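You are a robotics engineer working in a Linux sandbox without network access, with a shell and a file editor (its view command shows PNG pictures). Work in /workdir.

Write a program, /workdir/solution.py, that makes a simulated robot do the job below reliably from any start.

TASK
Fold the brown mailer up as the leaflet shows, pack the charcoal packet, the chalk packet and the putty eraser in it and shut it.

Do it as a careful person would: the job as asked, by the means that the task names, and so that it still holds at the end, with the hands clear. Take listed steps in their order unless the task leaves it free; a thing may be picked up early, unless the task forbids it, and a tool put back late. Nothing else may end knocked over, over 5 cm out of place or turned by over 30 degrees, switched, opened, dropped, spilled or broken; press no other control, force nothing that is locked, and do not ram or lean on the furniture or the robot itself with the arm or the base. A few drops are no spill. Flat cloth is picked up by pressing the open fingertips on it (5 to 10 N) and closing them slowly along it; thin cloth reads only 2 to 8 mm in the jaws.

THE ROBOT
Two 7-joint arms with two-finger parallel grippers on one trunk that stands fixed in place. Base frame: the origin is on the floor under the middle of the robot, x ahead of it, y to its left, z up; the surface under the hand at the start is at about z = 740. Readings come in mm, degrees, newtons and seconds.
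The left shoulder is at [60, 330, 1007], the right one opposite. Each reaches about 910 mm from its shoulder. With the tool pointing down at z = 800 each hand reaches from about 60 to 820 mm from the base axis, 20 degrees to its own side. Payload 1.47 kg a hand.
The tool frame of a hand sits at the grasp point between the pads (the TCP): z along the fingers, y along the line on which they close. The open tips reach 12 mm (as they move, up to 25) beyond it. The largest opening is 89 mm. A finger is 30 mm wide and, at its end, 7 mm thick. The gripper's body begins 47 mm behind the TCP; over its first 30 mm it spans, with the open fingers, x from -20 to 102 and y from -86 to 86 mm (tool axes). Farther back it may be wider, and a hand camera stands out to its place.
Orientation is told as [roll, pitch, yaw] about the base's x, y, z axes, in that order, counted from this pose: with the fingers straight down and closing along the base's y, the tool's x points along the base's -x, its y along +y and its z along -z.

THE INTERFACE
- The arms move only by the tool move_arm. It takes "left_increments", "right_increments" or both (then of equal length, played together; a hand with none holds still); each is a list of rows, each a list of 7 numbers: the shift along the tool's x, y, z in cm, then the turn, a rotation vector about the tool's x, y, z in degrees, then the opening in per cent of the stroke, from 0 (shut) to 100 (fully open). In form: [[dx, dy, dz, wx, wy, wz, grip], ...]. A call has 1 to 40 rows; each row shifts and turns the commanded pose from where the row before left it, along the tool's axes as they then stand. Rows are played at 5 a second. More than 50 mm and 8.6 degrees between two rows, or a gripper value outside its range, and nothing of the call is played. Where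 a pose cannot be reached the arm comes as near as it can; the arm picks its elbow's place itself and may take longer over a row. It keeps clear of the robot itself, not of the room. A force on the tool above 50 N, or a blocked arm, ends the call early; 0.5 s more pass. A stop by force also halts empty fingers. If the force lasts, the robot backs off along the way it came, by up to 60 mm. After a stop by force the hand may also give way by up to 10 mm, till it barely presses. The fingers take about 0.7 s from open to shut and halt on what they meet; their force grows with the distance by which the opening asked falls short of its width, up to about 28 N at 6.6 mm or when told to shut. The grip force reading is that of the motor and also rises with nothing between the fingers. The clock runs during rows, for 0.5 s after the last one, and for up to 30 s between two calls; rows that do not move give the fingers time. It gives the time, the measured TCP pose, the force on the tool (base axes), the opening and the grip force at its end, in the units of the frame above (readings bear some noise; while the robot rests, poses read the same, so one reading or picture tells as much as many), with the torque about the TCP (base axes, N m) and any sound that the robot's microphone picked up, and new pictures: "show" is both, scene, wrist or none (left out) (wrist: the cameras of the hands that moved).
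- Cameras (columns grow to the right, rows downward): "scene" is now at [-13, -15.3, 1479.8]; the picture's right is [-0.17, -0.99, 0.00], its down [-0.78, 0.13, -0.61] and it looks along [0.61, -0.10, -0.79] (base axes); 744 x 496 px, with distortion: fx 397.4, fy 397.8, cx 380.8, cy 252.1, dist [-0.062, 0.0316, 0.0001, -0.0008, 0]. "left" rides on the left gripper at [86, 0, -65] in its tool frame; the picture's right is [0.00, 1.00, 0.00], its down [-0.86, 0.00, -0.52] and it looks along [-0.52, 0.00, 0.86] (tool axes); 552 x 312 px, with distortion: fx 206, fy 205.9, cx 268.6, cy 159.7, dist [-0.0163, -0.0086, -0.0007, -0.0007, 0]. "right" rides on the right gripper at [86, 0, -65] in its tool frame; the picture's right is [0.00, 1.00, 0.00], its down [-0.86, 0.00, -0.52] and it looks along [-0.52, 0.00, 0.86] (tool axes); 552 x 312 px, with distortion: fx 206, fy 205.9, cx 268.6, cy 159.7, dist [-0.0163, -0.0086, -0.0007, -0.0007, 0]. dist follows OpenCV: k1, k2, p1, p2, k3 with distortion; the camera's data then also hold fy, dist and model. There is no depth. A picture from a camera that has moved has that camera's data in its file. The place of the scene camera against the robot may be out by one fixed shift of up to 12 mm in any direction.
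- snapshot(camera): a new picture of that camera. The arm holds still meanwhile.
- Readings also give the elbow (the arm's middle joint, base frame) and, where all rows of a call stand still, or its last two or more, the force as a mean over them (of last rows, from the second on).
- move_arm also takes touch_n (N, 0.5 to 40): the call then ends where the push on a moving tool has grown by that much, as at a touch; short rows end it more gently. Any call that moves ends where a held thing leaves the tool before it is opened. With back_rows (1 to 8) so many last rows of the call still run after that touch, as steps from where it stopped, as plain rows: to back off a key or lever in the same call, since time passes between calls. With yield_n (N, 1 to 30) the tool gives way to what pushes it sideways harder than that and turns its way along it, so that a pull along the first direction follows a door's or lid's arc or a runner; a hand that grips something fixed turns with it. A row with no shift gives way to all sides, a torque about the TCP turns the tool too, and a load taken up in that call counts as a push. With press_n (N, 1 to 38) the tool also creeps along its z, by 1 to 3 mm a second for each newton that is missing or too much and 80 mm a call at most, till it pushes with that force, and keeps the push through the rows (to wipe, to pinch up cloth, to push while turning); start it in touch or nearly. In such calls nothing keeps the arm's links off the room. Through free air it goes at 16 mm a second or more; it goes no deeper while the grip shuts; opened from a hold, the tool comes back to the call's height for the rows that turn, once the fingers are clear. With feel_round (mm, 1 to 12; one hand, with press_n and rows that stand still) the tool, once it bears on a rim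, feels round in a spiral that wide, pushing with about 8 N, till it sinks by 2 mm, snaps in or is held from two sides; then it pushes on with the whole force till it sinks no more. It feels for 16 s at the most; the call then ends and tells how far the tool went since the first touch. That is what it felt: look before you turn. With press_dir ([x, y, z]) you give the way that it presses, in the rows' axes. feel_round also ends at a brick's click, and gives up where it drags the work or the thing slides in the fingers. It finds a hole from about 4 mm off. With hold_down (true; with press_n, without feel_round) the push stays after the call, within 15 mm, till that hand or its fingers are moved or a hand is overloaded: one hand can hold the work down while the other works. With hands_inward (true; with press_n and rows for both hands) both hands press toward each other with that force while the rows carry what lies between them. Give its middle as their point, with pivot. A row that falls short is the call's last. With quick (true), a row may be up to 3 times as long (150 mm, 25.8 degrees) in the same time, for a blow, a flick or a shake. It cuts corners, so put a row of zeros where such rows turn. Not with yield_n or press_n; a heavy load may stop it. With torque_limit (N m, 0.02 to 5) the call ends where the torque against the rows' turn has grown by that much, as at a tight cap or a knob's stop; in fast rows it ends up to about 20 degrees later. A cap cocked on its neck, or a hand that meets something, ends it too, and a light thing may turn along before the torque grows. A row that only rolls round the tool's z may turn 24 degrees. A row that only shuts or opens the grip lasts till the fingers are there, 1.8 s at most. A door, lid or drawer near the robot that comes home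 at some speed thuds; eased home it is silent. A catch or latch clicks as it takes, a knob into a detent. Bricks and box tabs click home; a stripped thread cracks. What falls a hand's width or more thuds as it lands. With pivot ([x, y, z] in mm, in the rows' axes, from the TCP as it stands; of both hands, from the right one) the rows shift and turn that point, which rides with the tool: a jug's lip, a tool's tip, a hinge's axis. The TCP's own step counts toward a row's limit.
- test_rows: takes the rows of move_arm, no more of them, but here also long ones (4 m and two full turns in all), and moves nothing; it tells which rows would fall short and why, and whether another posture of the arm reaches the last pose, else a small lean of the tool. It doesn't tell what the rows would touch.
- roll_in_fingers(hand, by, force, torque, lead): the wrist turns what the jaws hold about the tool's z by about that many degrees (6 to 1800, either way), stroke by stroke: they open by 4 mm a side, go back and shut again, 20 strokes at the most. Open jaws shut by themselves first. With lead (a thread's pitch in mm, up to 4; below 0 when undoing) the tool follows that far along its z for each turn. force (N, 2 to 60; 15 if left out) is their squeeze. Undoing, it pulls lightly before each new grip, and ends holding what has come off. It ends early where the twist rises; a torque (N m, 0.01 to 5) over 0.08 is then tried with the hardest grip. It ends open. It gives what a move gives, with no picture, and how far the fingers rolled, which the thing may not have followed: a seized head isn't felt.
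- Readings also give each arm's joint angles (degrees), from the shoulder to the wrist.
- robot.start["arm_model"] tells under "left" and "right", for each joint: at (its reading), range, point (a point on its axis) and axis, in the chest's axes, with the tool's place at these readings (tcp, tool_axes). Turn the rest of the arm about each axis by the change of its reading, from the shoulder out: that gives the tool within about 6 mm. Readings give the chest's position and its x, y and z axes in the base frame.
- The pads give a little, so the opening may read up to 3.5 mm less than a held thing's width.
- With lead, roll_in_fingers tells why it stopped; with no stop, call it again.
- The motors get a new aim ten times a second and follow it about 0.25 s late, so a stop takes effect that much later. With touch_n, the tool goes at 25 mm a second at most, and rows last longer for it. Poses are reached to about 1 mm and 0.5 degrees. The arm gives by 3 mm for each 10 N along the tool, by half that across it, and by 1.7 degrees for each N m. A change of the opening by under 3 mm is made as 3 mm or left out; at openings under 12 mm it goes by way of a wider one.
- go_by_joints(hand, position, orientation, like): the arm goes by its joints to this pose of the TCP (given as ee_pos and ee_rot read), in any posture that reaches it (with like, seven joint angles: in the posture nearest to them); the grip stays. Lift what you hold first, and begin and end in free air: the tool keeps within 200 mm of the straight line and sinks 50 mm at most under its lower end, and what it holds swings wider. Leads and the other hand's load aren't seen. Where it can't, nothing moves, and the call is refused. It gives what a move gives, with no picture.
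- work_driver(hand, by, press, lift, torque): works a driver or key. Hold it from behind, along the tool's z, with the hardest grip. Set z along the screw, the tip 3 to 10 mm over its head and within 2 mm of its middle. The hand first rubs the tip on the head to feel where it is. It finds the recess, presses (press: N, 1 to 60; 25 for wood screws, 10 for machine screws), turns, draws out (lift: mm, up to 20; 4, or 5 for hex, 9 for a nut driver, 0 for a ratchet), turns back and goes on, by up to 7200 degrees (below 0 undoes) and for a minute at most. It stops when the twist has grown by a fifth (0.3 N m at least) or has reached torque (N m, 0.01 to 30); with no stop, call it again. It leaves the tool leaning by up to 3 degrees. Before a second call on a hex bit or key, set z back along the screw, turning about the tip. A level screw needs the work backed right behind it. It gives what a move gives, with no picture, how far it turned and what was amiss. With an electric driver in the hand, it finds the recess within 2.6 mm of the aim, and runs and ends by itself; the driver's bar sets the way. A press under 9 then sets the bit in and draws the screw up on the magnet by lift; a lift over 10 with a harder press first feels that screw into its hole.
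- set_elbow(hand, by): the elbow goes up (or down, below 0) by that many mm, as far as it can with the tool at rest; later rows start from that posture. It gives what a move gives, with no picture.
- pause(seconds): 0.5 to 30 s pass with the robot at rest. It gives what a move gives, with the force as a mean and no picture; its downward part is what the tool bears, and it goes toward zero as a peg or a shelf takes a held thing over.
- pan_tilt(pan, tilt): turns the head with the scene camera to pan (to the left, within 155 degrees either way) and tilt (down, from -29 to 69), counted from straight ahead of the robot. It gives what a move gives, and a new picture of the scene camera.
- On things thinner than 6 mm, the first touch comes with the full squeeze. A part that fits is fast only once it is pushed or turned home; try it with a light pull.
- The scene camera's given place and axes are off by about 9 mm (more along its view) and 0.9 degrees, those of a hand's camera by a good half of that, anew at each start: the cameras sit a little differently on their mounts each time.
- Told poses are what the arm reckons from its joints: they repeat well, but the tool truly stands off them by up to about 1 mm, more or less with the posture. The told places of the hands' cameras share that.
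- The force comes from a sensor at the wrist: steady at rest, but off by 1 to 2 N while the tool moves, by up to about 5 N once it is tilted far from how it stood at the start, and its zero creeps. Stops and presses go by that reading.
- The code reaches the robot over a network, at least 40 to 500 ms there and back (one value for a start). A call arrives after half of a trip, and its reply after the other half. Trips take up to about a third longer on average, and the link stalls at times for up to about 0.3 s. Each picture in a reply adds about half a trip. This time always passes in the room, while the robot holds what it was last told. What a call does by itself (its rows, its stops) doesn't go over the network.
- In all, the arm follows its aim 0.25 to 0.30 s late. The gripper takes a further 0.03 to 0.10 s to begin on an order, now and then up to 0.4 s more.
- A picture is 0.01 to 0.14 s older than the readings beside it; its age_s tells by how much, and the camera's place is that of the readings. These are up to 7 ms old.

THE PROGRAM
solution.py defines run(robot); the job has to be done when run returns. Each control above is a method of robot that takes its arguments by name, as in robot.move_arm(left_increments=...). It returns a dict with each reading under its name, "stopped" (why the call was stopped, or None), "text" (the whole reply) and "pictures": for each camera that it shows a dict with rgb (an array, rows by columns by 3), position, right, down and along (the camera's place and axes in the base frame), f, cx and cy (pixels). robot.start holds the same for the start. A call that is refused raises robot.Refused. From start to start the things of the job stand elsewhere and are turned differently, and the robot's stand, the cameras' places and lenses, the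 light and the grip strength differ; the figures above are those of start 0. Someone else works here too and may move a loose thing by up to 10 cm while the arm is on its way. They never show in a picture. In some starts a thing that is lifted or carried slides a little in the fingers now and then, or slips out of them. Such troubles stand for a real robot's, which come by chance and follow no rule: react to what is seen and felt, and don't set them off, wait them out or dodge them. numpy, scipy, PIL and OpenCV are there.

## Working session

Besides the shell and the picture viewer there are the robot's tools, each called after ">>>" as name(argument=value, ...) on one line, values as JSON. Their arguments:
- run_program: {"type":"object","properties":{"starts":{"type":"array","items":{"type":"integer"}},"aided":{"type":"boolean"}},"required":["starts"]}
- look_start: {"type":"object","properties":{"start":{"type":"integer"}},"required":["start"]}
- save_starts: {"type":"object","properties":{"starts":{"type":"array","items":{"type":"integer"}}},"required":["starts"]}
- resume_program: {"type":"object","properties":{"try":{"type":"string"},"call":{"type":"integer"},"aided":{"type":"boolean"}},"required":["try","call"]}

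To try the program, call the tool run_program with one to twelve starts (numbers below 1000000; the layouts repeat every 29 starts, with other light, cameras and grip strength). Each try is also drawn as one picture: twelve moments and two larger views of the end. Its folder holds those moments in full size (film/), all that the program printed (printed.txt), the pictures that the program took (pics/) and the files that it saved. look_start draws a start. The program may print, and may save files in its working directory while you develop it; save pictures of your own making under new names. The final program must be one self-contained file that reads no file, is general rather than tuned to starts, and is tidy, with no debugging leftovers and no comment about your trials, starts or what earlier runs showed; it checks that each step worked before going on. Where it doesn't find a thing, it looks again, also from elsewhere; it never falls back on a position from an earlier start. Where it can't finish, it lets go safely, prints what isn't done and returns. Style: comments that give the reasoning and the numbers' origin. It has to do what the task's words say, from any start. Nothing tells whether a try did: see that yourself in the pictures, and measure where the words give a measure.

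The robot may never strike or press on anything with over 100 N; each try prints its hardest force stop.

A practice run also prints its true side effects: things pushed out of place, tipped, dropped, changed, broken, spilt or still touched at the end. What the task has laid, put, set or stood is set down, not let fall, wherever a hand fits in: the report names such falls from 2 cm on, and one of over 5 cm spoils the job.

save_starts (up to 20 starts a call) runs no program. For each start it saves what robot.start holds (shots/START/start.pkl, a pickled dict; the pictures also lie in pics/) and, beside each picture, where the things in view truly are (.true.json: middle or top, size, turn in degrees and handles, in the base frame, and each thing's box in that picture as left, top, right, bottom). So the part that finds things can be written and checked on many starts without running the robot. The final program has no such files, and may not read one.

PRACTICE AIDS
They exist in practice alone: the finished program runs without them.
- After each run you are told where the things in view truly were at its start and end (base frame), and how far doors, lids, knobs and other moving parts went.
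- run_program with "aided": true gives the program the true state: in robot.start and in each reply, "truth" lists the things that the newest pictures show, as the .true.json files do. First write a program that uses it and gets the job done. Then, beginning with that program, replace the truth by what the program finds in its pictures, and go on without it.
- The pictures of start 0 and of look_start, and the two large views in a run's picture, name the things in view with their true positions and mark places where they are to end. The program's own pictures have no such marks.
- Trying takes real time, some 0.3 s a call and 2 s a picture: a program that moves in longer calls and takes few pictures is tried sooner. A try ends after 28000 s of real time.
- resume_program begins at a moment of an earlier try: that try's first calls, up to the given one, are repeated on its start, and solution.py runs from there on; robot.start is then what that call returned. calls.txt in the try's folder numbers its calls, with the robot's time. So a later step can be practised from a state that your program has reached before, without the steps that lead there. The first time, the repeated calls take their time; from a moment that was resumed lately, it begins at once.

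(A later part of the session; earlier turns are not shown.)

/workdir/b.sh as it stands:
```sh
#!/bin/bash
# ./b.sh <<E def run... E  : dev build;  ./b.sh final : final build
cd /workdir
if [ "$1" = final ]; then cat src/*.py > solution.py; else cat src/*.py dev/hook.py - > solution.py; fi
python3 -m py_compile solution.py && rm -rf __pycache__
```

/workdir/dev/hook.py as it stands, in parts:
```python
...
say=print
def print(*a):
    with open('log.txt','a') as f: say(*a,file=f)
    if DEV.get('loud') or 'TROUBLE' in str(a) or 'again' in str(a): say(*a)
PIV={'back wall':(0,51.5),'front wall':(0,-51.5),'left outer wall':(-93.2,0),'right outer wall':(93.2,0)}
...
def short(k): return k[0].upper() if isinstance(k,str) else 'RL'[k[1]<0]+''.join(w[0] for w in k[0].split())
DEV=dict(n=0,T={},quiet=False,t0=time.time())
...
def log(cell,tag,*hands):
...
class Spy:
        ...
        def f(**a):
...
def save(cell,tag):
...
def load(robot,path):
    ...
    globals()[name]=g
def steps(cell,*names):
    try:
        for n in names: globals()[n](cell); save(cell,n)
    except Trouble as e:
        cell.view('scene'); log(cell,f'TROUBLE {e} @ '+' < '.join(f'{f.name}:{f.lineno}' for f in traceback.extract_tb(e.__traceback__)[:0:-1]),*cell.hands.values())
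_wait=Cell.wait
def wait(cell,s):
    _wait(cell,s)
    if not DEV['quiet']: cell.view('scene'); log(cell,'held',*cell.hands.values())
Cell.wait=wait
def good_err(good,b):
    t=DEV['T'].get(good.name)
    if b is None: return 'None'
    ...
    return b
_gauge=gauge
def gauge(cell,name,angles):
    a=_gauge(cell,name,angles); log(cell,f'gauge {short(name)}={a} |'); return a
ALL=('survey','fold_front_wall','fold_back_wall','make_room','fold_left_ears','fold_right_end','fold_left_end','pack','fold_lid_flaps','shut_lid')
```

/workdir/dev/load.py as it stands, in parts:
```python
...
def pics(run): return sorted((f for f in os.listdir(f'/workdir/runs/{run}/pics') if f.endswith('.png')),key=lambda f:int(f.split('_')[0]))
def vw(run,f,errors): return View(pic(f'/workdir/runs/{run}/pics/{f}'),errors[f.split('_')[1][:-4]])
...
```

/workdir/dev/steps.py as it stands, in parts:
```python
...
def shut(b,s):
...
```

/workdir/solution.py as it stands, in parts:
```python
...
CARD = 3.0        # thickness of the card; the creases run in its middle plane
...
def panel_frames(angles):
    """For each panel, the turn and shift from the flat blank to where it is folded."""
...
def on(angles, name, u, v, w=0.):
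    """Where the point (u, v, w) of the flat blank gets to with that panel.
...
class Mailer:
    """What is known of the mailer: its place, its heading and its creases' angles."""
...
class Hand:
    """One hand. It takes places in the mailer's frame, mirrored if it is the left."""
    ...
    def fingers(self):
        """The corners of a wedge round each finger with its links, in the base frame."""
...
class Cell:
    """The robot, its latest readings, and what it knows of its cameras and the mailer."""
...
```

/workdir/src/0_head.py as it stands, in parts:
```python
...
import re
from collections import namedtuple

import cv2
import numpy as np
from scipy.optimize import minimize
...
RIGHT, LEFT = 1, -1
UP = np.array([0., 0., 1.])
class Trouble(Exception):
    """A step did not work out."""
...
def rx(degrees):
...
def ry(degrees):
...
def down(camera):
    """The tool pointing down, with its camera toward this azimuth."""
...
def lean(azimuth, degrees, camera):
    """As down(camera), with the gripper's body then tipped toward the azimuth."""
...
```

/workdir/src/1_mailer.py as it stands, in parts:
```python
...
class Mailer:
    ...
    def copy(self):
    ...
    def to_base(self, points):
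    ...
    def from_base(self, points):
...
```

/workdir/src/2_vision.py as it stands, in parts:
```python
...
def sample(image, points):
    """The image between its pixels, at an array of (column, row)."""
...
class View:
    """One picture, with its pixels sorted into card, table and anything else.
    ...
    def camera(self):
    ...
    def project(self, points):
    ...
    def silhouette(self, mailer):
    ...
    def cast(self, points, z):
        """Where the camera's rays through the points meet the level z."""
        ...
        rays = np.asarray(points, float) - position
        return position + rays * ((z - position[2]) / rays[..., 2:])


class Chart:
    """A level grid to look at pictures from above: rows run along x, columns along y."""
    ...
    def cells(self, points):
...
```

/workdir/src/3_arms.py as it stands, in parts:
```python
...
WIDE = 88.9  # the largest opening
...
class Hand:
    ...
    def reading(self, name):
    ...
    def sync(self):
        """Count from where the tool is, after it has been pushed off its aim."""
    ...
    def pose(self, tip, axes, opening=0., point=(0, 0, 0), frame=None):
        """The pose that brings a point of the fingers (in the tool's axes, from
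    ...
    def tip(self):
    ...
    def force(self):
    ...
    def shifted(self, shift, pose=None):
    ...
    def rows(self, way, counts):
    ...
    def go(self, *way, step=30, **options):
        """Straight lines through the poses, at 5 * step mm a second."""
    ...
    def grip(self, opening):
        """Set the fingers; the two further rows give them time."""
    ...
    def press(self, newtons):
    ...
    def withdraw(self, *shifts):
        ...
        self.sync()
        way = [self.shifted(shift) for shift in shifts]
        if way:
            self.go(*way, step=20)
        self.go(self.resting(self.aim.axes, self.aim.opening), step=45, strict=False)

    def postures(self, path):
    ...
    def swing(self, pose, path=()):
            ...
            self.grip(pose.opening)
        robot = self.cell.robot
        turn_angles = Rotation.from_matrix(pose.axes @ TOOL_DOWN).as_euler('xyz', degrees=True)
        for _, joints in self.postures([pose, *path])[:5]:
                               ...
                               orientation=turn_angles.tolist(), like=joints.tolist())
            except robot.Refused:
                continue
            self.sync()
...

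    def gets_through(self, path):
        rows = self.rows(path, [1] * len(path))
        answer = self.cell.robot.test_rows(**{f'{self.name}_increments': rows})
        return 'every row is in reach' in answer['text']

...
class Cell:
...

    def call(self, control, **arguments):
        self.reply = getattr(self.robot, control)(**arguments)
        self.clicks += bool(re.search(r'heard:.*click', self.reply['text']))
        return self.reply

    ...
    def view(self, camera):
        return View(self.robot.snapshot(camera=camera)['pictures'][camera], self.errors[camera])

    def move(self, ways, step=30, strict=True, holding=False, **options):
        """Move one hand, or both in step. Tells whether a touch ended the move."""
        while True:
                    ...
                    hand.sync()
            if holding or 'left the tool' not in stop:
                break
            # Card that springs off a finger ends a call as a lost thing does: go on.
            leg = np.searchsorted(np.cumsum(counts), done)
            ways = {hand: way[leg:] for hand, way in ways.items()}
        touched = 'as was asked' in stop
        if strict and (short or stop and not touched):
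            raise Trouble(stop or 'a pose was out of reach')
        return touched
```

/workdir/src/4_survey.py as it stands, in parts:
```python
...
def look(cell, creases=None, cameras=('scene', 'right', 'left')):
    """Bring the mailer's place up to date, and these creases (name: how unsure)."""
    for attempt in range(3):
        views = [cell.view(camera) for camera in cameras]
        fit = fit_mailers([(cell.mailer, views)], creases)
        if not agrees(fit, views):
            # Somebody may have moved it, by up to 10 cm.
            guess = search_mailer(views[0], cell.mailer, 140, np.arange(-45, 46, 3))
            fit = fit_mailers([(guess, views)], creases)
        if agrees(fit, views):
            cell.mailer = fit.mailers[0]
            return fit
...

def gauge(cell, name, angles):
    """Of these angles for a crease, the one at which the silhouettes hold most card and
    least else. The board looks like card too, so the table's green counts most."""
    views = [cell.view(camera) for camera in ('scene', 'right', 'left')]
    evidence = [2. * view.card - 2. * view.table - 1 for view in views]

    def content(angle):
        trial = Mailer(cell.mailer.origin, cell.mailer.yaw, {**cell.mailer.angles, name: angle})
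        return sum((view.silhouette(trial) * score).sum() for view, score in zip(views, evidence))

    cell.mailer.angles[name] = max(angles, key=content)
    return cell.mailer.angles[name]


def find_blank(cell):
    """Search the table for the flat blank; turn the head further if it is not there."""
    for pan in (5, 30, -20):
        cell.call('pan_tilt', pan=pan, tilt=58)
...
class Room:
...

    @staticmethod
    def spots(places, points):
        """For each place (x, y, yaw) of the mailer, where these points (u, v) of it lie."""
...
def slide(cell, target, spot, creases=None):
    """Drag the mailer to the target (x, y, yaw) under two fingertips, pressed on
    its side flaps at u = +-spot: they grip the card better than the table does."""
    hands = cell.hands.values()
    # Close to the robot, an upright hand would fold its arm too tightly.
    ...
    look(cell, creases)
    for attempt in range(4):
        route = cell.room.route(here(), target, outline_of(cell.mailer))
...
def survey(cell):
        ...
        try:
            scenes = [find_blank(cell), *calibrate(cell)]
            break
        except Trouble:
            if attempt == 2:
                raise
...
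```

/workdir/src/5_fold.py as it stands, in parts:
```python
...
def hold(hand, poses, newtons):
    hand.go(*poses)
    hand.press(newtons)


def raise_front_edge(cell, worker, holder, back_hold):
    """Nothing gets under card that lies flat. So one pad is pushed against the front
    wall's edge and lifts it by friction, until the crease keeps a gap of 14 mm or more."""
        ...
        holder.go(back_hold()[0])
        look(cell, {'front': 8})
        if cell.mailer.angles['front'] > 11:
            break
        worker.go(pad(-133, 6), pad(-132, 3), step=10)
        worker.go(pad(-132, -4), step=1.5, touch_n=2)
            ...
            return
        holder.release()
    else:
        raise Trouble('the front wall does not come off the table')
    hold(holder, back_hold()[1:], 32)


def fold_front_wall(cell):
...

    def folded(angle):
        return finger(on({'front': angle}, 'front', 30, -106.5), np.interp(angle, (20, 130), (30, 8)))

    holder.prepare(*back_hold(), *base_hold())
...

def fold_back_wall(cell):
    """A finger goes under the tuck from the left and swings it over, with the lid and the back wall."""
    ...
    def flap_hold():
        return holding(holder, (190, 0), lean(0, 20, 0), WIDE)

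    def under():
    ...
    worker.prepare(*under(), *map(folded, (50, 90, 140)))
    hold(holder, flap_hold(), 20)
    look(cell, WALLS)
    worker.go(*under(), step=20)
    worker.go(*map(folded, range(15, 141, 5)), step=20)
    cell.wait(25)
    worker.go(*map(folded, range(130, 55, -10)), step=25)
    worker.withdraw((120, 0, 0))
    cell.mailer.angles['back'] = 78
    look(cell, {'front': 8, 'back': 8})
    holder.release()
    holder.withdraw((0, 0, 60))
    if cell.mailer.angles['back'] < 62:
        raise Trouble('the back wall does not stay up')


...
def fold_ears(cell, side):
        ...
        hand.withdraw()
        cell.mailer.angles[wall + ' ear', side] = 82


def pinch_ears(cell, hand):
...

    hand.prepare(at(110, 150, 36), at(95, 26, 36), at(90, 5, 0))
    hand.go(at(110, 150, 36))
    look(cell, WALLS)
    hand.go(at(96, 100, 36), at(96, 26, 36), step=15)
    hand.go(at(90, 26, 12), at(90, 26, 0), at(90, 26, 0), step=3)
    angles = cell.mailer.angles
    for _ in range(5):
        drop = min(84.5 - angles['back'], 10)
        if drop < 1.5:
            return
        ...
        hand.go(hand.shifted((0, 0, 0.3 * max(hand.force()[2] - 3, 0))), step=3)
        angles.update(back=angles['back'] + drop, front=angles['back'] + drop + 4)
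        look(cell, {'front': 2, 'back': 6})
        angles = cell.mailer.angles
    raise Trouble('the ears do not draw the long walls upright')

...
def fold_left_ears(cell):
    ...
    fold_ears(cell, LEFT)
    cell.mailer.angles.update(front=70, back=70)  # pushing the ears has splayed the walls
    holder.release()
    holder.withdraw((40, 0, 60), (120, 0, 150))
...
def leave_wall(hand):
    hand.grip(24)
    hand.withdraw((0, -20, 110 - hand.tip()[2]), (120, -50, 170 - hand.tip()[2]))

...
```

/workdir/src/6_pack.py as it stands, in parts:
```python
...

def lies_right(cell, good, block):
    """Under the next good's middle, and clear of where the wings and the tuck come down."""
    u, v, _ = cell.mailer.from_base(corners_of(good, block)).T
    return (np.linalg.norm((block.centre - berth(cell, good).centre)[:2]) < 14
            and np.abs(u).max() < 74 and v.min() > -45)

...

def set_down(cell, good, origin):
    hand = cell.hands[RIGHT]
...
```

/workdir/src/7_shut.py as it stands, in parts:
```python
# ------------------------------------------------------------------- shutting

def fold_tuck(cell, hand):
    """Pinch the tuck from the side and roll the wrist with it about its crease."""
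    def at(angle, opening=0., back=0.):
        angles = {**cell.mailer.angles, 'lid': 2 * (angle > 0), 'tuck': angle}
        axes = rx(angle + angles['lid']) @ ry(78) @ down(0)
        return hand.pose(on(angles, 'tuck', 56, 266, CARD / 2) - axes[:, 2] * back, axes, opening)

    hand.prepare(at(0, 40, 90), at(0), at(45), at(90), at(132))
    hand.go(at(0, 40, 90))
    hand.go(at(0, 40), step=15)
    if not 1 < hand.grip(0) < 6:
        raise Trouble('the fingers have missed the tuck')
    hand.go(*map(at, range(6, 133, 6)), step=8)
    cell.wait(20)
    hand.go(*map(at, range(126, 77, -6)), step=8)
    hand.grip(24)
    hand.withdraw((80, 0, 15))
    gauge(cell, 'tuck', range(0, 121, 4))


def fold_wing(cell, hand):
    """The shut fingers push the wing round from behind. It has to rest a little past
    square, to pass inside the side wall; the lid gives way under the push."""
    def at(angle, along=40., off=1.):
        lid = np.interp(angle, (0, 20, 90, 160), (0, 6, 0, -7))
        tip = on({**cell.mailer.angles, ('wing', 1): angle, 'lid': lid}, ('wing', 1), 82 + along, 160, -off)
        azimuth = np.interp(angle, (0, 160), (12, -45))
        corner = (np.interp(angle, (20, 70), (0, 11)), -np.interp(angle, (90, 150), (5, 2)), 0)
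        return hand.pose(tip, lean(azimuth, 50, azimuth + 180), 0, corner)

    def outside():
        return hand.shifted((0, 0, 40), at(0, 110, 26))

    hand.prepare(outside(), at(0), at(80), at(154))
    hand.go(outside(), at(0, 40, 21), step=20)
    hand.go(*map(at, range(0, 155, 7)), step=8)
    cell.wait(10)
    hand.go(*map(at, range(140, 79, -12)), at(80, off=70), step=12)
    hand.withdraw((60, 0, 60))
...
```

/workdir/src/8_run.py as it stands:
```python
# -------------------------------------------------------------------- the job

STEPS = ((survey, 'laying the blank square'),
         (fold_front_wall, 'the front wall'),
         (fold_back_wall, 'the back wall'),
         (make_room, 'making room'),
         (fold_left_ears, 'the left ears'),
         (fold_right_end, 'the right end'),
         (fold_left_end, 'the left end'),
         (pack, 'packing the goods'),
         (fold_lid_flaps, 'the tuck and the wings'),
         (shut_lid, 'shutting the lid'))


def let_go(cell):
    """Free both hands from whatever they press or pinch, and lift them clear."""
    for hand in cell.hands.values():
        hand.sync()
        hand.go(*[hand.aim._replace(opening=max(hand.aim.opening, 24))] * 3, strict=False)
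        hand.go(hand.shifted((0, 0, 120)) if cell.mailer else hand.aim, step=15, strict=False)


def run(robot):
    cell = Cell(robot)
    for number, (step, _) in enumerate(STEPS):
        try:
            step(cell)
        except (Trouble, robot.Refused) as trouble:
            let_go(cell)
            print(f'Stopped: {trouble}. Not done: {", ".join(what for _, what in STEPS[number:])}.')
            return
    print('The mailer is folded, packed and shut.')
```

```bash
cd /workdir && cp -r src /tmp/src_075 && python3 - <<'E'
import re
def sub(f,a,b,n=1):
    s=open(f'src/{f}').read(); assert s.count(a)>=1,(f,a); 
    if n: assert s.count(a)==n,(f,a,s.count(a))
    open(f'src/{f}','w').write(s.replace(a,b))
# ---- arms
sub('3_arms.py','''        way = [self.shifted(shift) for shift in shifts]
        if way:
            self.go(*way, step=20)
        self.go(self.resting(self.aim.axes, self.aim.opening), step=45, strict=False)
''','''        if shifts:
            self.go(*map(self.shifted, shifts), step=20, exact=False)
        self.go(self.resting(self.aim.axes, self.aim.opening), step=45, exact=False)
''')
sub('3_arms.py','''        robot = self.cell.robot
        turn_angles''','''        turn_angles''')
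sub('3_arms.py','''            except robot.Refused:
                continue''','''            except Trouble:
                continue''')
sub('3_arms.py','''        rows = self.rows(path, [1] * len(path))
        answer = self.cell.robot.test_rows(**{f'{self.name}_increments': rows})
        return 'every row is in reach' in answer['text']''','''        rows = {f'{self.name}_increments': self.rows(path, [1] * len(path))}
        return 'every row is in reach' in self.cell.ask('test_rows', **rows)['text']''')
sub('3_arms.py','''    def call(self, control, **arguments):
        self.reply = getattr(self.robot, control)(**arguments)
''','''    def ask(self, control, **arguments):
        try:
            return getattr(self.robot, control)(**arguments)
        except self.robot.Refused as refusal:
            raise Trouble(f'{control} was refused: {refusal}') from refusal

    def call(self, control, **arguments):
        """Use a control that gives new readings."""
        self.reply = self.ask(control, **arguments)
''')
sub('3_arms.py',"View(self.robot.snapshot(camera=camera)['pictures']","View(self.ask('snapshot', camera=camera)['pictures']")
sub('3_arms.py','''    def move(self, ways, step=30, strict=True, holding=False, **options):
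        """Move one hand, or both in step. Tells whether a touch ended the move."""''','''    def move(self, ways, step=30, exact=True, holding=False, **options):
        """Move one hand, or both in step. exact: the poses have to be reached.
        holding: a good is carried, so that its loss ends the move."""''')
sub('3_arms.py','''            if holding or 'left the tool' not in stop:
                break
''','''            if 'left the tool' not in stop:
                break
            if holding:
                raise Trouble('it has slipped out of the fingers')
''')
sub('3_arms.py','''        touched = 'as was asked' in stop
        if strict and (short or stop and not touched):
            raise Trouble(stop or 'a pose was out of reach')
        return touched
''','''        if stop and 'as was asked' not in stop:  # a touch that was asked for is no trouble
            raise Trouble(stop)
        if short and exact:
            raise Trouble('a pose was out of reach')
''')
# ---- survey
sub('4_survey.py','''    for attempt in range(3):
        try:
            scenes = [find_blank(cell), *calibrate(cell)]
            break
        except Trouble:
            if attempt == 2:
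                raise
    cell.room = Room(scenes, cell.mailer)
''','''    scenes = [find_blank(cell), *calibrate(cell)]
    cell.room = Room(scenes, cell.mailer)
''')
sub('4_survey.py','for attempt in range(3):\n        views','for _ in range(3):\n        views')
sub('4_survey.py','for attempt in range(4):','for _ in range(4):')
sub('4_survey.py','''    its side flaps at u = +-spot: they grip the card better than the table does."""''','''    its side flaps at u = +-spot: they grip the card better than the table does.
    It lags behind them, hence several pulls; the strokes allow for what is left."""''')
E
grep -n "touched\|= hand.go\|= cell.move\|if hand.go\|strict" src/*.py
```

```text
src/8_run.py:19:        hand.go(*[hand.aim._replace(opening=max(hand.aim.opening, 24))] * 3, strict=False)
src/8_run.py:20:        hand.go(hand.shifted((0, 0, 120)) if cell.mailer else hand.aim, step=15, strict=False)
```

```bash
cd /workdir && python3 - <<'E'
def sub(f,a,b,n=1):
    s=open(f'src/{f}').read(); assert s.count(a)==n,(f,a,s.count(a))
    open(f'src/{f}','w').write(s.replace(a,b))
F='5_fold.py'
sub(F,'''    hand.go(*poses)
    hand.press(newtons)
''','''    hand.go(*poses)
    hand.press(newtons)
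    if hand.force()[2] < newtons / 2:
        raise Trouble(f'the {hand.name} hand does not bear on the card')
''')
sub(F,'''        look(cell, {'front': 8})
        if cell.mailer.angles['front'] > 11:
            break
        worker.go(pad(-133, 6)''','''        look(cell, {'front': 8})
        worker.go(pad(-133, 6)''')
sub(F,'''        holder.release()
    else:
        raise Trouble('the front wall does not come off the table')
    hold(holder, back_hold()[1:], 32)
''','''        holder.release()
    raise Trouble('the front wall does not come off the table')
''')
s=open('src/'+F).read()
a=s.index("    raise_front_edge(cell, worker, holder, back_hold)\n"); b=s.index("def fold_back_wall")
s=s[:a]+'''    if cell.mailer.angles.get('back', 0) < 11:
        raise_front_edge(cell, worker, holder, back_hold)
        worker.go(worker.pose((30, -90, 110), rx(15) @ down(0), WIDE), finger((30, -135, 110), 15), step=15)
        # With the back wall held, lifting the front wall rocks the base up. That bends the
        # back crease, so that the tuck later stands off the table and a finger gets under it.
        worker.go(*under(), step=15)
        worker.go(*map(rocked, range(0, 46, 5)), *map(rocked, range(40, 4, -5)), finger((30, -140, 30)), step=10)
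        holder.release()
        cell.mailer.angles.update(front=22, back=17)
    hold(holder, base_hold(), 25)
    look(cell, {'front': 10, 'back': 10})
    if cell.mailer.angles['back'] < 11:
        raise Trouble('the back crease has not taken a bend')
    # Past 132 degrees the ears would jam on the side flaps; the arm gives by the other 4.
    worker.go(*under(), step=15)
    worker.go(*map(folded, range(32, 137, 8)), step=8)
    cell.wait(25)
    worker.go(*map(folded, range(128, 50, -12)), step=12)
    worker.go(worker.shifted((0, -15, 60)), worker.shifted((100, 0, 140)))
    check_wall(cell, 'front')
    holder.release()
    holder.withdraw((80, 0, 100))
    worker.withdraw()


'''+s[b:]
open('src/'+F,'w').write(s)
sub(F,'''def raise_front_edge(''','''def check_wall(cell, wall):
    """A long wall should rest near 78 degrees; the ears draw it upright later."""
    gauge(cell, wall, (78, 45, 15))
    look(cell, {'front': 8, 'back': 8})
    if cell.mailer.angles[wall] < 62:
        raise Trouble(f'the {wall} wall does not stay up')


def raise_front_edge(''')
sub(F,'''        return holding(holder, (190, 0), lean(0, 20, 0), WIDE)
''','''        """The lid outweighs the base and rocks it up, so it takes two fingers, one near
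        each edge of the side flap (98 mm wide), to lay the base flat."""
        return holding(holder, (190, 3), lean(0, 20, 0), 60)
''')
sub(F,'''    look(cell, WALLS)
    worker.go(*under(), step=20)''','''    look(cell, {'front': 2, 'back': 4})
    worker.go(*under(), step=20)''')
sub(F,'''    cell.mailer.angles['back'] = 78
    look(cell, {'front': 8, 'back': 8})
    holder.release()
    holder.withdraw((0, 0, 60))
    if cell.mailer.angles['back'] < 62:
        raise Trouble('the back wall does not stay up')
''','''    check_wall(cell, 'back')
    holder.release()
    holder.withdraw((0, 0, 60))
''')
sub(F,'''        cell.mailer.angles[wall + ' ear', side] = 82
''','''        if gauge(cell, (wall + ' ear', side), (82, 40, 0)) < 82:
            raise Trouble(f'the {hand.name} {wall} ear does not stay folded')
''')
sub(F,'''    hand.prepare(at(110, 150, 36), at(95, 26, 36), at(90, 5, 0))
    hand.go(at(110, 150, 36))
''','''    hand.prepare(at(110, 150, 36), at(95, 26, 36), at(90, 5, 0))
    hand.go(at(110, 150, 36))
    cell.mailer.angles.update(front=70, back=70)  # pushing the ears has splayed the walls
''')
sub(F,'''    angles = cell.mailer.angles
    for _ in range(5):
        drop = min(84.5 - angles['back'], 10)
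''','''    if not 1 < hand.grip(0) < 8:
        raise Trouble('the fingers have missed the ears')
    for _ in range(5):
        back = cell.mailer.angles['back']
        drop = min(84.5 - back, 10)
''')
sub(F,'''        angles.update(back=angles['back'] + drop, front=angles['back'] + drop + 4)
        look(cell, {'front': 2, 'back': 6})
        angles = cell.mailer.angles
''','''        cell.mailer.angles.update(back=back + drop, front=back + drop + 4)
        look(cell, {'front': 2, 'back': 6})
''')
sub(F,'''    cell.mailer.angles.update(front=70, back=70)  # pushing the ears has splayed the walls
    holder.release()''','''    holder.release()''')
sub(F,'''    hand.withdraw((0, -20, 110 - hand.tip()[2]), (120, -50, 170 - hand.tip()[2]))''',
'''    hand.withdraw((0, -20, 110 - hand.tip()[2]), (120, -20, 170 - hand.tip()[2]))  # before the wing''')

F='6_pack.py'
s=open('src/'+F).read()
a=s.index("def set_down("); 
s=s[:a]+'''def holding_at(good, block, height=0.):
    return straddle(good, block, height + 2, -3)


def set_down(cell, good, origin):
    """Carry the good from its origin into the box, and lower it till it touches."""
    hand = cell.hands[RIGHT]
    # It stays low until it has to pass over the wall.
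    if cell.mailer.from_base(origin.centre)[0] > 200:
        hand.go(holding_at(good, origin, 28), holding_at(good, aloft(cell, good, 230, 37)), step=25, holding=True)
        look(cell)
    for _ in range(3):
        hand.go(hand.shifted((0, 0, 100 - hand.tip()[2])), holding_at(good, aloft(cell, good)),
                step=25, holding=True)
        # It may have slid or swung between the pads.
        held = fit_good(cell, cell.view('right'), good, aloft(cell, good), (0, 1, 2, 4))
        if not held:
            raise Trouble('it is not in the hand')
        hangs = hand.tip()[2] - cell.mailer.from_base(corners_of(good, held))[:, 2].min()
        u, v, w = cell.mailer.from_base(berth(cell, good).centre) - UP * good.size[2] / 2
        hand.go(hand.shifted((u, v, 98) - cell.mailer.from_base(held.centre)), step=8, holding=True)
        hand.go(hand.shifted((0, 0, w - 110)), step=4, touch_n=4, holding=True)
        if hand.tip()[2] - hangs < w + 8:
            return
    raise Trouble('it does not go into the box')


def put_back(cell, good, origin):
    """Set a good that is still held down where it lay."""
    hand = cell.hands[RIGHT]
    hand.go(hand.shifted((0, 0, 100 - hand.tip()[2])), holding_at(good, origin, 100),
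            holding_at(good, origin, 15), step=25, exact=False)
    hand.go(holding_at(good, origin, -10), step=4, touch_n=4, exact=False)


def pack_good(cell, good):
    hand = cell.hands[RIGHT]
    # The fingers' slack varies, as a neighbour may lie close or the good askew.
    for attempt, slack in enumerate((9, 9, 9, 5, 12, 5, 9, 12)):
        block = find_good(cell, good)
        if lies_right(cell, good, block, 14 + 2 * attempt):
            return
        try:
            block = pick_up(cell, good, block, slack)
            set_down(cell, good, block)
        except Trouble as trouble:
            print(f'The {good.name}: {trouble}. Trying again.')
            hand.sync()
            if hand.reading('grip_force') > 5:
                put_back(cell, good, block)
        hand.grip(max(hand.aim.opening, good.size[1] + 6))
        hand.go(hand.shifted((0, 0, max(100 - hand.tip()[2], 0))), step=15, exact=False)
        if inside_box(cell, cell.mailer.to_base(hand.tip() * (1, 1, 0))):
            block = fit_good(cell, cell.view('right'), good, berth(cell, good), (0, 1, 5))
            hand.withdraw((0, -35, 50), (200, -35, 70))
            if block and lies_right(cell, good, block, 14):
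                return
        else:
            hand.withdraw((0, 0, 70))
    raise Trouble(f'the {good.name} is not in its place in the box')
'''
open('src/'+F,'w').write(s)
E
sed -n '/^def search_good/,/^def fit_good/p' src/6_pack.py | head -5; grep -n "held" runs/075_start15/log.txt | head -3
```

```text
def search_good(cell, view, good):
    """The place on the table at which a patch of the good's size and colour stands out most."""
    room, height = cell.room, good.size[2]
    patch = Chart((0, 0, 0), np.full(2, 90), room.chart.pitch)
    evidence = sample(likeness(cell, view, good), view.project(room.chart.points + UP * (BOARD + height)))
8:[83] held r[ 30.  -19.2  41.3]F[ 0.7 -1.7  1.3] l[-10.2  41.3  12.9]F[ 1.  -0.6 23.6] B15 F134 d[0.1 0.8] -0.3
12:[107] held r[190.4  -1.6   6.8]F[ 0.4 -0.8 20.5] l[ 56.8 -91.6 135.8]F[3.2 0.3 1.5] F79 L11 Ro3 Rt2 Rbe-5 d[ 1.8 -7.3] 2.3
20:[156] held r[30.9  0.2 11.8]F[ 1.1 -0.8 29.7] l[68.7 26.2 34.7]F[ 0.9 -1.1  0.7] B72 F79 Lbe135 d[0.8 0.7] 0.2
```

```bash
cd /workdir && for s in 23 26 9 11 13 15 17; do grep -A3 "== fold_front_wall" runs/075_start$s/log.txt | tail -3 | cut -c1-170; done; grep -h gauge runs/075_*/log.txt | awk '{printf "%s ", $3}'
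```

```text
[104] look n355 s0.34  | B15 F79 Rt-2 Ri2 d[-0.7 -0.4] 0.1
[108] held r[190.   -4.    6.3]F[ 0.8 -0.3 19.7] l[ 55.2 -91.7 135.7]F[-0.6 -1.1  2.3] F79 L8 d[-0.6 -2.6] 0.3
[114] look n366 s0.33  | B77 F79 d[-0.5  0.8] 0.1
[96] look n401 s0.43  | B15 F79 d[-1.   0.9] -0.3
[100] held r[191.8  -2.2   6.3]F[-1.3  1.1 19.8] l[ 53.3 -92.3 135.7]F[-0.8  0.2  0.3] F79 L9 Rbe-2 d[-1.1  0.9] -0.2
[106] look n341 s0.35  | B78 F79 d[0.1 0.8] -0.3
[95] look n341 s0.46 B~10 | B15 F80 Rt-3 Ri2 d[ 0.1 -0.9] -0.1
[99] held r[192.1  -4.8   6.1]F[-1.5 -0.  20. ] l[ 53.4 -91.9 135.7]F[-1.9  0.7  1.4] F79 L8 Rbe-3 d[-0.1 -1.7] 0.2
[105] look n366 s0.29  | B78 F79 d[0.1 0.5] 0.2
[96] look n413 s0.33  | B15 F80 d[1.1 0.5] -0.0
[100] held r[190.4  -2.3   6.3]F[-0.1 -0.5 20.4] l[ 57.4 -92.9 136. ]F[ 5.9 -1.4  2.6] F80 L12 Ro3 Rt3 Rbe-4 d[ 2.9 -3.9] 1.4
[106] look n365 s0.34  | B64 F79 d[0.7 0.7] 0.2
[103] look n410 s0.21  | B14 F79 d[-0.5  0.3] -0.0
[107] held r[190.9  -3.2   6.3]F[-1.3  0.8 20.9] l[ 55.4 -94.  134.7]F[0.4 0.4 1.6] F79 L9 Rbe-2 d[-0.3 -0.3] -0.2
[113] look n342 s0.27  | B78 F79 d[-0.4 -0.1] -0.2
[103] look n392 s0.34  | B15 F79 d[0.3 0.7] -0.1
[107] held r[190.4  -1.6   6.8]F[ 0.4 -0.8 20.5] l[ 56.8 -91.6 135.8]F[3.2 0.3 1.5] F79 L11 Ro3 Rt2 Rbe-5 d[ 1.8 -7.3] 2.3
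[113] look n358 s0.35  | B80 F79 d[0.1 0.9] 0.1
[102] look n393 s0.37  | B15 F79 d[-0.1  0.1] -0.1
[106] held r[191.5  -3.2   6.3]F[ 0.1 -0.2 20. ] l[ 56.8 -94.  136.3]F[2.5 1.  1.5] F79 L10 Ro3 Rt2 Rbe-4 d[  1.8 -10. ] 3.1
[112] look n333 s0.38  | B79 F79 d[-0.1 -0.1] 0.4
T=80 Lw=94 Rw=94 L=90 T=80 Lw=94 Rw=94 L=90 T=80 Lw=94 Rw=94 L=90 T=80 Lw=94 Rw=94 T=80 Lw=94 Rw=94 L=90 T=80 Lw=94 Rw=94 L=90 T=56 Lw=94 Rw=94 L=90 
```

```bash
cd /workdir && grep -n "gauge T=56" runs/075_*/log.txt | cut -c1-200; sed -n 8,34p runs/075_start11/log.txt | cut -c1-170; sed -n 96,107p runs/075_start11/calls.txt; ls runs/075_start11/pics | grep png | sed -n 22,36p | tr '\n' ' '
```

```text
runs/075_start9/log.txt:72:[390] gauge T=56 | B90 F89 T79 Ro90 Rt83 Ri97 Rbe90 Lo90 Lt87 Li92 d[0.1 0.9] -0.5
[81] look n285 s0.32 F~76 | B14 F80 d[-0.2  0.3] 0.1
== fold_front_wall done at call 85 t=177s real=253s
[96] look n413 s0.33  | B15 F80 d[1.1 0.5] -0.0
[100] held r[190.4  -2.3   6.3]F[-0.1 -0.5 20.4] l[ 57.4 -92.9 136. ]F[ 5.9 -1.4  2.6] F80 L12 Ro3 Rt3 Rbe-4 d[ 2.9 -3.9] 1.4
[106] look n365 s0.34  | B64 F79 d[0.7 0.7] 0.2
== fold_back_wall done at call 109 t=250s real=378s
[118] look n268 s0.24 F~82 B~66 |  d[0.1 0.5] 0.0
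[125] look n254 s0.23 F~83 B~67 |  d[0.1 0.3] -0.2
== make_room done at call 129 t=283s real=430s
[135] look n272 s0.27  | B67 F79 d[1.3 0.5] 0.1
[145] look n226 s0.29  | B67 F79 d[1.  0.6] -0.1
[149] held r[31.3  0.5 11. ]F[ 1.4 -1.3 30.8] l[68.7 32.4 38.8]F[ 0.4 -0.9  0.5] B68 F79 Lbe138 d[1.1 0.6] -0.1
[157] look n248 s0.27  | B66 F79 Lbe81 d[0.7 0.7] 0.0
[161] held r[30.9  0.8 11. ]F[ 1.3 -1.1 30.5] l[ 73.5 -30.7  49.7]F[0.2 0.  0. ] B66 F73 Lbe81 Lfe138 d[0.7 0.7] 0.0
== fold_left_ears done at call 166 t=355s real=551s
[173] look n326 s0.31  | B66 F70 Lbe81 Lfe81 d[0.3 0.1] 0.3
[181] look n247 s0.28  | B75 F82 Lbe87 Lfe87 d[0.1 0.1] 0.4
[188] look n293 s0.32  | B85 F90 Lbe89 Lfe89 d[-0.2  0.2] 0.3
[194] look n235 s0.36  | B85 F90 Lbe89 Lfe89 d[ 0.6 -0.2] 0.1
[198] held r[67.9 21.7 32. ]F[ 1.5 -0.8  0.9] l[90.7  5.6  8.8]F[ 0.3 -1.1  6.3] B84 F90 Rbe140 Lbe90 Lfe89 d[-0.1  0.9] 0.8
[206] look n268 s0.34  | B84 F90 Lbe89 Lfe89 d[0.5 1. ] -0.0
[210] held r[ 72.2 -23.8  46.8]F[1.  0.2 0.1] l[90.   7.3  9.2]F[-0.3 -0.4  6.1] B84 F90 Rbe83 Rfe150 Lbe89 Lfe89 d[0.5 1. ] -0.7
[220] look n291 s0.35 Ri~3 | B84 F90 Ro18 Rt8 Ri7 Lbe89 Lfe89 d[0.3 0.1] 0.3
   >224 move heard: click
== fold_right_end done at call 231 t=481s real=821s
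[237] look n418 s0.35  | F90 Ro90 Rt82 Ri98 Rbe90 Rfe90 d[0.4 0.6] 0.2
[248] look n246 s0.32 Li~3 | B88 F90 Ro90 Rt82 Ri98 Rbe90 Rfe90 Lo17 Lt8 Li7 d[-0.  -0.6] 0.1
96 199.6 s snapshot
97 204.7 s move_arm
98 211.5 s move_arm
99 237.2 s pause
100 237.4 s snapshot
101 241.6 s move_arm
102 243.5 s move_arm
103 245.0 s move_arm
104 245.2 s snapshot
105 245.6 s snapshot
106 245.9 s snapshot
107 247.6 s move_arm
059_right.png 060_left.png 072_scene.png 073_right.png 074_left.png 088_scene.png 089_right.png 090_left.png 095_scene.png 098_scene.png 099_right.png 100_left.png 115_scene.png 116_right.png 117_left.png 
```

```bash
cd /workdir && python3 - <<'E'
def sub(f,a,b,n=1):
    s=open(f'src/{f}').read(); assert s.count(a)==n,(f,a,s.count(a))
    open(f'src/{f}','w').write(s.replace(a,b))
F='5_fold.py'
sub(F,'''    def folded(angle):
        return worker.pose(on({'back': angle}, 'tuck', 55, 248, -8), axes)
''','''    def folded(angle, u=58):
        return worker.pose(on({'back': angle}, 'tuck', u, 248, -8), axes)
''')
sub(F,"hold(holder, flap_hold(), 20)","hold(holder, flap_hold(), 28)")
sub(F,'''    worker.go(*map(folded, range(15, 141, 5)), step=20)
    cell.wait(25)
    worker.go(*map(folded, range(130, 55, -10)), step=25)
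''','''    worker.go(*map(folded, range(13, 139, 5)), step=20)
    cell.wait(25)
    # A little further out, or the finger's link would rub on the tuck and drag it back.
    worker.go(*(folded(angle, 63) for angle in range(130, 69, -10)), step=25)
''')
sub('2_vision.py','''        return position + rays * ((z - position[2]) / rays[..., 2:])
''','''        return position + rays * ((z - position[2]) / np.minimum(rays[..., 2:], -1e-3))

    def ground(self, z):
        """Where each pixel's ray meets the level z, with the lens's distortion left out."""
        position, axes = self.camera()
        p = self.picture
        rows, columns = np.indices(self.card.shape)
        rays = np.stack(np.broadcast_arrays(columns - p['cx'], rows - p['cy'], p['f']), -1)
        return self.cast(position + rays @ axes.T, z)
''')
F='4_survey.py'
s=open('src/'+F).read()
a=s.index("def gauge("); b=s.index("def find_blank")
s=s[:a]+'''def gauge(cell, name, angles):
    """Of these angles for a crease, the one at which the silhouettes hold most card and least
    table. Wood looks like card, so card counts only with bare table behind it. The first
    angle is the one aimed at; another has to be better by more than blur could make it."""
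    views = [cell.view(camera) for camera in ('scene', 'right', 'left')]
    evidence = [view.card * cell.room.is_bare(view.ground(TABLE)) - view.table for view in views]

    def content(angle):
        trial = Mailer(cell.mailer.origin, cell.mailer.yaw, {**cell.mailer.angles, name: angle})
        pixels = sum((view.silhouette(trial) * score).sum() for view, score in zip(views, evidence))
        return pixels + 40 * (angle == angles[0])

    cell.mailer.angles[name] = max(angles, key=content)
    return cell.mailer.angles[name]


'''+s[b:]
open('src/'+F,'w').write(s)
sub(F,'''    @staticmethod
    def spots(''','''    def is_bare(self, points):
        bare = np.minimum(self.from_edge, self.from_things) > 12
        return sample(bare, self.chart.cells(points).clip(-9, 9e3))

    @staticmethod
    def spots(''')
F='6_pack.py'
sub(F,'''def lies_right(cell, good, block):''','''def lies_right(cell, good, block, tolerance):''')
sub(F,''').centre)[:2]) < 14
''',''').centre)[:2]) < tolerance
''')
open('src/6_pack.py','a').write('''

''')
open('src/7_shut.py','w').write('''# ------------------------------------------------------------------- shutting

def inspect(cell, name, angles):
    """Gauge a crease of the lid, which the scene camera sees only against the box
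    itself. So the right hand looks across the box, from above its right end."""
    hand = cell.hands[RIGHT]
    lookout = hand.pose((150, 0, 290), down(0), WIDE)
    hand.prepare(lookout)
    hand.go(lookout)
    gauge(cell, name, angles)
    hand.withdraw()
    return cell.mailer.angles[name]


def fold_tuck(cell):
    """Pinch the tuck from the side and roll the wrist with it about its crease."""
    hand, holder = cell.hands[LEFT], cell.hands[RIGHT]
    start = cell.mailer.angles.get('tuck', 0)

    def at(angle, opening=0., back=0.):
        angles = {**cell.mailer.angles, 'lid': 2 * (angle > 0), 'tuck': angle}
        axes = rx(angle + angles['lid']) @ ry(78) @ down(0)
        return hand.pose(on(angles, 'tuck', 56, 266, CARD / 2) - axes[:, 2] * back, axes, opening)

    pinch_side_wall(cell, holder, *UNDER_WING)
    hand.prepare(at(start, 40, 90), *map(at, np.linspace(start, 132, 4)))
    hand.go(at(start, 40, 90))
    hand.go(at(start, 40), step=15)
    if not 1 < hand.grip(0) < 6:
        raise Trouble('the fingers have missed the tuck')
    hand.go(*map(at, np.linspace(start, 132, 23)[1:]), step=8)
    cell.wait(20)
    hand.go(*map(at, range(126, 77, -6)), step=8)
    hand.grip(24)
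    hand.withdraw((80, 0, 15))
    leave_wall(holder)
    if inspect(cell, 'tuck', (80, 60, 45, 30, 15, 0)) < 80:
        raise Trouble('the tuck does not stay folded')


def fold_wing(cell, side):
    """The shut fingers push the wing round from behind. It has to rest a little past
    square, to pass inside the side wall; the lid gives way under the push."""
    hand, holder = cell.hands[side], cell.hands[-side]

    def at(angle, along=40., off=1.):
        lid = np.interp(angle, (0, 20, 90, 160), (0, 6, 0, -7))
        tip = on({**cell.mailer.angles, ('wing', 1): angle, 'lid': lid}, ('wing', 1), 82 + along, 160, -off)
        azimuth = np.interp(angle, (0, 160), (12, -45))
        corner = (np.interp(angle, (20, 70), (0, 11)), -np.interp(angle, (90, 150), (5, 2)), 0)
        return hand.pose(tip, lean(azimuth, 50, azimuth + 180), 0, corner)

    def outside():
        return hand.shifted((0, 0, 40), at(0, 110, 26))

    pinch_side_wall(cell, holder, *UNDER_WING)
    hand.prepare(outside(), at(0), at(80), at(154))
    hand.go(outside(), at(0, 40, 21), step=20)
    hand.go(*map(at, range(0, 155, 7)), step=8)
    cell.wait(10)
    hand.go(*map(at, range(140, 79, -12)), at(80, off=70), step=12)
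    hand.withdraw((60, 0, 60))
    leave_wall(holder)
    if inspect(cell, ('wing', side), (94, 74, 50, 25, 0)) < 94:
        raise Trouble(f'the {hand.name} wing does not stay folded')


def lower_lid(cell, hand):
    """One open hand rides on the lid and the tuck like a saddle. It keeps the tuck
    bent in while it brings the lid down, so that the tuck passes inside the front wall."""
    def saddle(lid, tuck, along):
        tilt = np.interp(lid, (0, 15, 30, 60), (0, 10, 18, 28))
        angles = {**cell.mailer.angles, 'lid': lid, 'tuck': tuck}
        front = on(angles, 'tuck', 0, 224 + along)
        rot, shift = panel_frames(angles)['lid']
        across = rx(tilt)[:, 1]
        opening = (shift - front) @ rot[:, 2] / (across @ rot[:, 2])
        return hand.pose(front + across * opening / 2, rx(tilt) @ down(0), opening)

    def rear_finger(lid, opening, tilt, off=0.):
        tip = on({**cell.mailer.angles, 'lid': lid}, 'lid', 0, 199.5, -off)
        return hand.pose(tip, rx(tilt) @ down(0), opening, (0, -opening / 2, 0))

    def over(shift, opening):
        return hand.shifted(shift, saddle(start, 78, 46))._replace(opening=opening)

    start = cell.mailer.angles.get('lid', 0)
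    hand.prepare(over((120, 0, 110), 70), over((0, 0, 60), 70), saddle(52, 116, 42), rear_finger(88, 88, 12))
    hand.go(over((120, 0, 110), 70))
    look(cell)
    hand.go(over((0, 0, 110), 70), over((0, 0, 60), 70), over((0, 6, 12), 62), saddle(start, 90, 46), step=15)
    # With the lid at 52 degrees the tuck's tip passes the rim; at 116 it is well inside.
    hand.go(*(saddle(lid, 116, 48 - lid / 6.5) for lid in np.linspace(start, 52, 5)), saddle(60, 114, 34), step=4)
    hand.go(*(rear_finger(*place) for place in ((64, 75, 26), (72, 85, 20), (80, 88, 15), (88, 88, 12))), step=3)
    hand.go(rear_finger(88, 88, 12, 60), step=8)
    hand.withdraw((0, 0, 40))
    cell.mailer.angles['tuck'] = 90


def shut_lid(cell):
    hand = cell.hands[LEFT]
    stages = (90, 80, 70, 60, 45, 30, 15, 0)

    def fingertip(w):
        return hand.pose((0, -33, w), rx(12) @ down(0))

    if cell.mailer.angles.get('lid', 0) < 60:
        lower_lid(cell, hand)
        if inspect(cell, 'lid', stages) < 60:
            raise Trouble('the tuck has not gone in')
    # The lid springs back unless it is pressed a little below the rim, which is at w = 76.
    hand.prepare(fingertip(160), fingertip(70))
    hand.go(fingertip(160))
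    look(cell)
    hand.go(fingertip(160), fingertip(120), step=10)
    hand.go(fingertip(70), step=3, touch_n=8)
    pressed_to = hand.tip()[2]
    hand.withdraw((0, 0, 70))
    if inspect(cell, 'lid', stages) < 90 or pressed_to > 79:
        raise Trouble('the lid does not stay shut')


''')
sub('7_shut.py','''def inspect(cell''','''# Where a hand holds a side wall clear of the wing above it: v, w and forward lean.
UNDER_WING = (-16, 56, 25)


def inspect(cell''')
open('src/8_run.py','w').write('''# -------------------------------------------------------------------- the job

# Each step begins and ends with both hands free, and may be done a second time.
STEPS = (('laying the blank square', survey),
         ('the front wall', fold_front_wall),
         ('the back wall', fold_back_wall),
         ('making room', make_room),
         ('the left ears', fold_left_ears),
         ('the right end', fold_right_end),
         ('the left end', fold_left_end),
         *((f'packing the {good.name}', partial(pack_good, good=good)) for good in GOODS),
         ('the tuck', fold_tuck),
         ('the left wing', partial(fold_wing, side=LEFT)),
         ('the right wing', partial(fold_wing, side=RIGHT)),
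         ('shutting the lid', shut_lid))


def let_go(cell):
    """Free both hands from whatever they press or pinch: open, and back out along the fingers."""
    for hand in cell.hands.values():
        with suppress(Trouble):
            if hand.force()[2] > 10:
                hand.release()
            hand.sync()
            if hand.reading('grip_force') > 5 and hand.reading('grip_width') > 1.5:
                hand.grip(min(hand.reading('grip_width') + 15, WIDE))
            if hand.tip()[0] < 230 or hand.tip()[2] < 150:
                hand.go(hand.aim._replace(position=hand.aim.position - 110 * hand.aim.axes[:, 2]),
                        step=15, exact=False)
                hand.withdraw()


def accomplish(cell, what, step):
    for _ in range(3):
        try:
            step(cell)
            return True
        except Trouble as trouble:
            print(f'Trouble with {what}: {trouble}.')
            if cell.room:  # before that, no hand has come near anything
                let_go(cell)
    return False


def run(robot):
    cell = Cell(robot)
    for number, (what, step) in enumerate(STEPS):
        if not accomplish(cell, what, step):
            print(f'Not done: {", ".join(what for what, _ in STEPS[number:])}.')
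            return
    print('The mailer is folded, packed and shut.')
''')
sub('0_head.py','''from collections import namedtuple
''','''from collections import namedtuple
from contextlib import suppress
from functools import partial
''')
# ---- dev hook
s=open('dev/hook.py').read()
a=s.index("def steps("); b=s.index("_wait=Cell.wait")
s=s[:a]+'''def steps(cell,*names):
    table=dict(zip(ALL,STEPS))
    for n in names:
        what,step=table[n]
        def wrapped(cell):
            try: step(cell)
            except Trouble as e:
                cell.view('scene'); log(cell,f'TROUBLE {e} @ '+' < '.join(f'{f.name}:{f.lineno}' for f in traceback.extract_tb(e.__traceback__)[:0:-1]),*cell.hands.values()); raise
        if not accomplish(cell,what,wrapped): say('GAVE UP',n); return
        save(cell,n)
    say('ALL DONE')
'''+s[b:]
s=s[:s.index("_gauge=gauge")]+'''_gauge=gauge
def gauge(cell,name,angles):
    views=[]; _v=cell.view; cell.view=lambda c:(views.append(_v(c)),views[-1])[1]
    try: a=_gauge(cell,name,angles)
    finally: del cell.view
    ev=[v.card*cell.room.is_bare(v.ground(TABLE))-v.table for v in views]
    S=np.array([[(v.silhouette(Mailer(cell.mailer.origin,cell.mailer.yaw,{**cell.mailer.angles,name:x}))*e).sum() for v,e in zip(views,ev)] for x in angles]); S-=S[0]
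    log(cell,f'gauge {short(name)}={a} '+' '.join(f'{x}:'+'/'.join(f'{y:.0f}' for y in r) for x,r in list(zip(angles,S))[1:4])+' |'); return a
_grip=Hand.grip
def grip(self,o):
    w=_grip(self,o)
    if w>o+1 or self.reading('grip_force')>2: print(f"[{DEV['n']}] grip {self.name[0]} {o:.0f} -> {w:.1f} {float(self.reading('grip_force')):.0f}N")
    return w
Hand.grip=grip
ALL=('survey','front','back','room','ears','right','left','chalk','eraser','charcoal','tuck','lwing','rwing','lid')
'''
s=s.replace("if DEV.get('loud') or 'TROUBLE' in str(a) or 'again' in str(a)","if DEV.get('loud') or 'TROUBLE' in str(a) or 'again' in str(a) or 'Trouble' in str(a)")
open('dev/hook.py','w').write(s)
E
./b.sh <<'E'
def run(robot):
    DEV['aided']=True
    steps(Cell(Spy(robot)),*ALL)
E
python3 -m pyflakes solution.py 2>&1 | head; python3 - <<'E'
import sys; sys.path.insert(0,'/workdir/dev')
from load import *
import time
run='075_start9'
d=pickle.load(open(f'/workdir/runs/{run}/state_pack.pkl','rb'))
class C: pass
cell=C(); cell.mailer=Mailer(*d['mailer']); cell.room=Room.__new__(Room); vars(cell.room).update(d['room']); c=Chart.__new__(Chart); vars(c).update(d['room']['chart']); cell.room.chart=c
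P=pics(run); print(P[-32:])
E
```

```text
python3.13: No module named pyflakes
['381_scene.png', '382_right.png', '383_left.png', '385_right.png', '390_right.png', '397_scene.png', '398_right.png', '399_left.png', '411_scene.png', '416_scene.png', '417_right.png', '418_left.png', '425_scene.png', '429_scene.png', '430_right.png', '431_left.png', '439_scene.png', '440_right.png', '441_left.png', '450_scene.png', '454_scene.png', '455_right.png', '456_left.png', '464_scene.png', '465_right.png', '466_left.png', '472_scene.png', '473_right.png', '474_left.png', '479_scene.png', '480_right.png', '481_left.png']
```

```bash
cd /workdir && python3 - <<'E'
def sub(f,a,b,n=1):
    s=open(f'src/{f}').read(); assert s.count(a)==n,(f,a,s.count(a))
    open(f'src/{f}','w').write(s.replace(a,b))
sub('8_run.py','''            if hand.force()[2] > 10:
                hand.release()
            hand.sync()
            if hand.reading('grip_force') > 5 and hand.reading('grip_width') > 1.5:
                hand.grip(min(hand.reading('grip_width') + 15, WIDE))
''','''            if hand.reading('grip_force') > 5 and hand.reading('grip_width') > 1.5:
                hand.grip(min(hand.reading('grip_width') + 15, WIDE))
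            if hand.force()[2] > 10:
                hand.release()
            hand.sync()
''')
E
cat >> dev/load.py <<'E'
def fake(run,tag):
    d=pickle.load(open(f'/workdir/runs/{run}/state_{tag}.pkl','rb'))
    class C: pass
    cell=C(); cell.errors=d['errors']; cell.mailer=Mailer(*d['mailer']); cell.room=Room.__new__(Room); vars(cell.room).update(d['room']); c=Chart.__new__(Chart); vars(c).update(d['room']['chart']); cell.room.chart=c
    return cell
E
python3 - <<'E'
import sys; sys.path.insert(0,'/workdir/dev')
from load import *
import time
run='075_start9'
cell=fake(run,'pack')
def G(n,name,angles):
    views=[vw(run,f'{n+i}_{c}.png',cell.errors) for i,c in enumerate(('scene','right','left'))]
    t=time.time(); ev=[v.card*cell.room.is_bare(v.ground(TABLE))-v.table for v in views]
    S=np.array([[(v.silhouette(Mailer(cell.mailer.origin,cell.mailer.yaw,{**cell.mailer.angles,name:x}))*e).sum() for v,e in zip(views,ev)] for x in angles]); S-=S[0]
    print(name,[(a,*map(int,r)) for a,r in zip(angles,S)],time.time()-t); cell.mailer.angles[name]=angles[0]
G(429,'tuck',(80,60,45,30,15,0))
G(439,('wing',-1),(94,74,50,25,0))
G(464,('wing',1),(94,74,50,25,0))
G(472,'lid',(0,30,60))
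E
./b.sh <<'E'
def run(robot):
    DEV['aided']=True
    steps(Cell(Spy(robot)),*ALL)
E
```

```text
tuck [(80, 0, 0, 0), (60, 43, 0, 19), (45, 36, 0, 19), (30, -99, 0, 27), (15, -84, 0, 39), (0, -81, 0, 42)] 0.11100006103515625
('wing', -1) [(94, 0, 0, 0), (74, -57, 18, -203), (50, -122, 21, -437), (25, -182, -155, -402), (0, -276, -503, -278)] 0.08305478096008301
('wing', 1) [(94, 0, 0, 0), (74, 133, 1, 0), (50, -170, 29, 0), (25, -417, 374, 0), (0, -495, -603, 0)] 0.08246016502380371
lid [(0, 0, 0, 0), (30, 406, 1769, 15975), (60, 689, 594, 17429)] 0.06935572624206543
```

```bash
cd /workdir && python3 - <<'E'
import sys; sys.path.insert(0,'/workdir/dev')
from load import *
run='075_start9'
cell=fake(run,'fold_lid_flaps')
out=[]
for n,name,A in ((429,'tuck',(80,45)),(464,('wing',1),(94,74))):
    v=vw(run,f'{n}_scene.png',cell.errors); m=cell.mailer.copy()
    if name=='tuck': m.angles.update({('wing',1):0,('wing',-1):0})
    c=v.project([m.to_base((0,0,90))])[0]; x,y=int(c[0])-90,int(c[1])-75
    ims=[v.picture['rgb'][...,::-1].copy()]
    ev=v.card*cell.room.is_bare(v.ground(TABLE))-v.table
    S=[v.silhouette(Mailer(m.origin,m.yaw,{**m.angles,name:a})) for a in A]
    ims.append(np.dstack([S[0]*120+S[1]*120,(ev<0)*150,(ev>0)*255]).astype(np.uint8))
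    out.append(np.hstack([cv2.resize(i[y:y+150,x:x+180],None,fx=3,fy=3,interpolation=cv2.INTER_NEAREST) for i in ims]))
cv2.imwrite('v.png',np.vstack(out))
E
```

```text
(no output)
```

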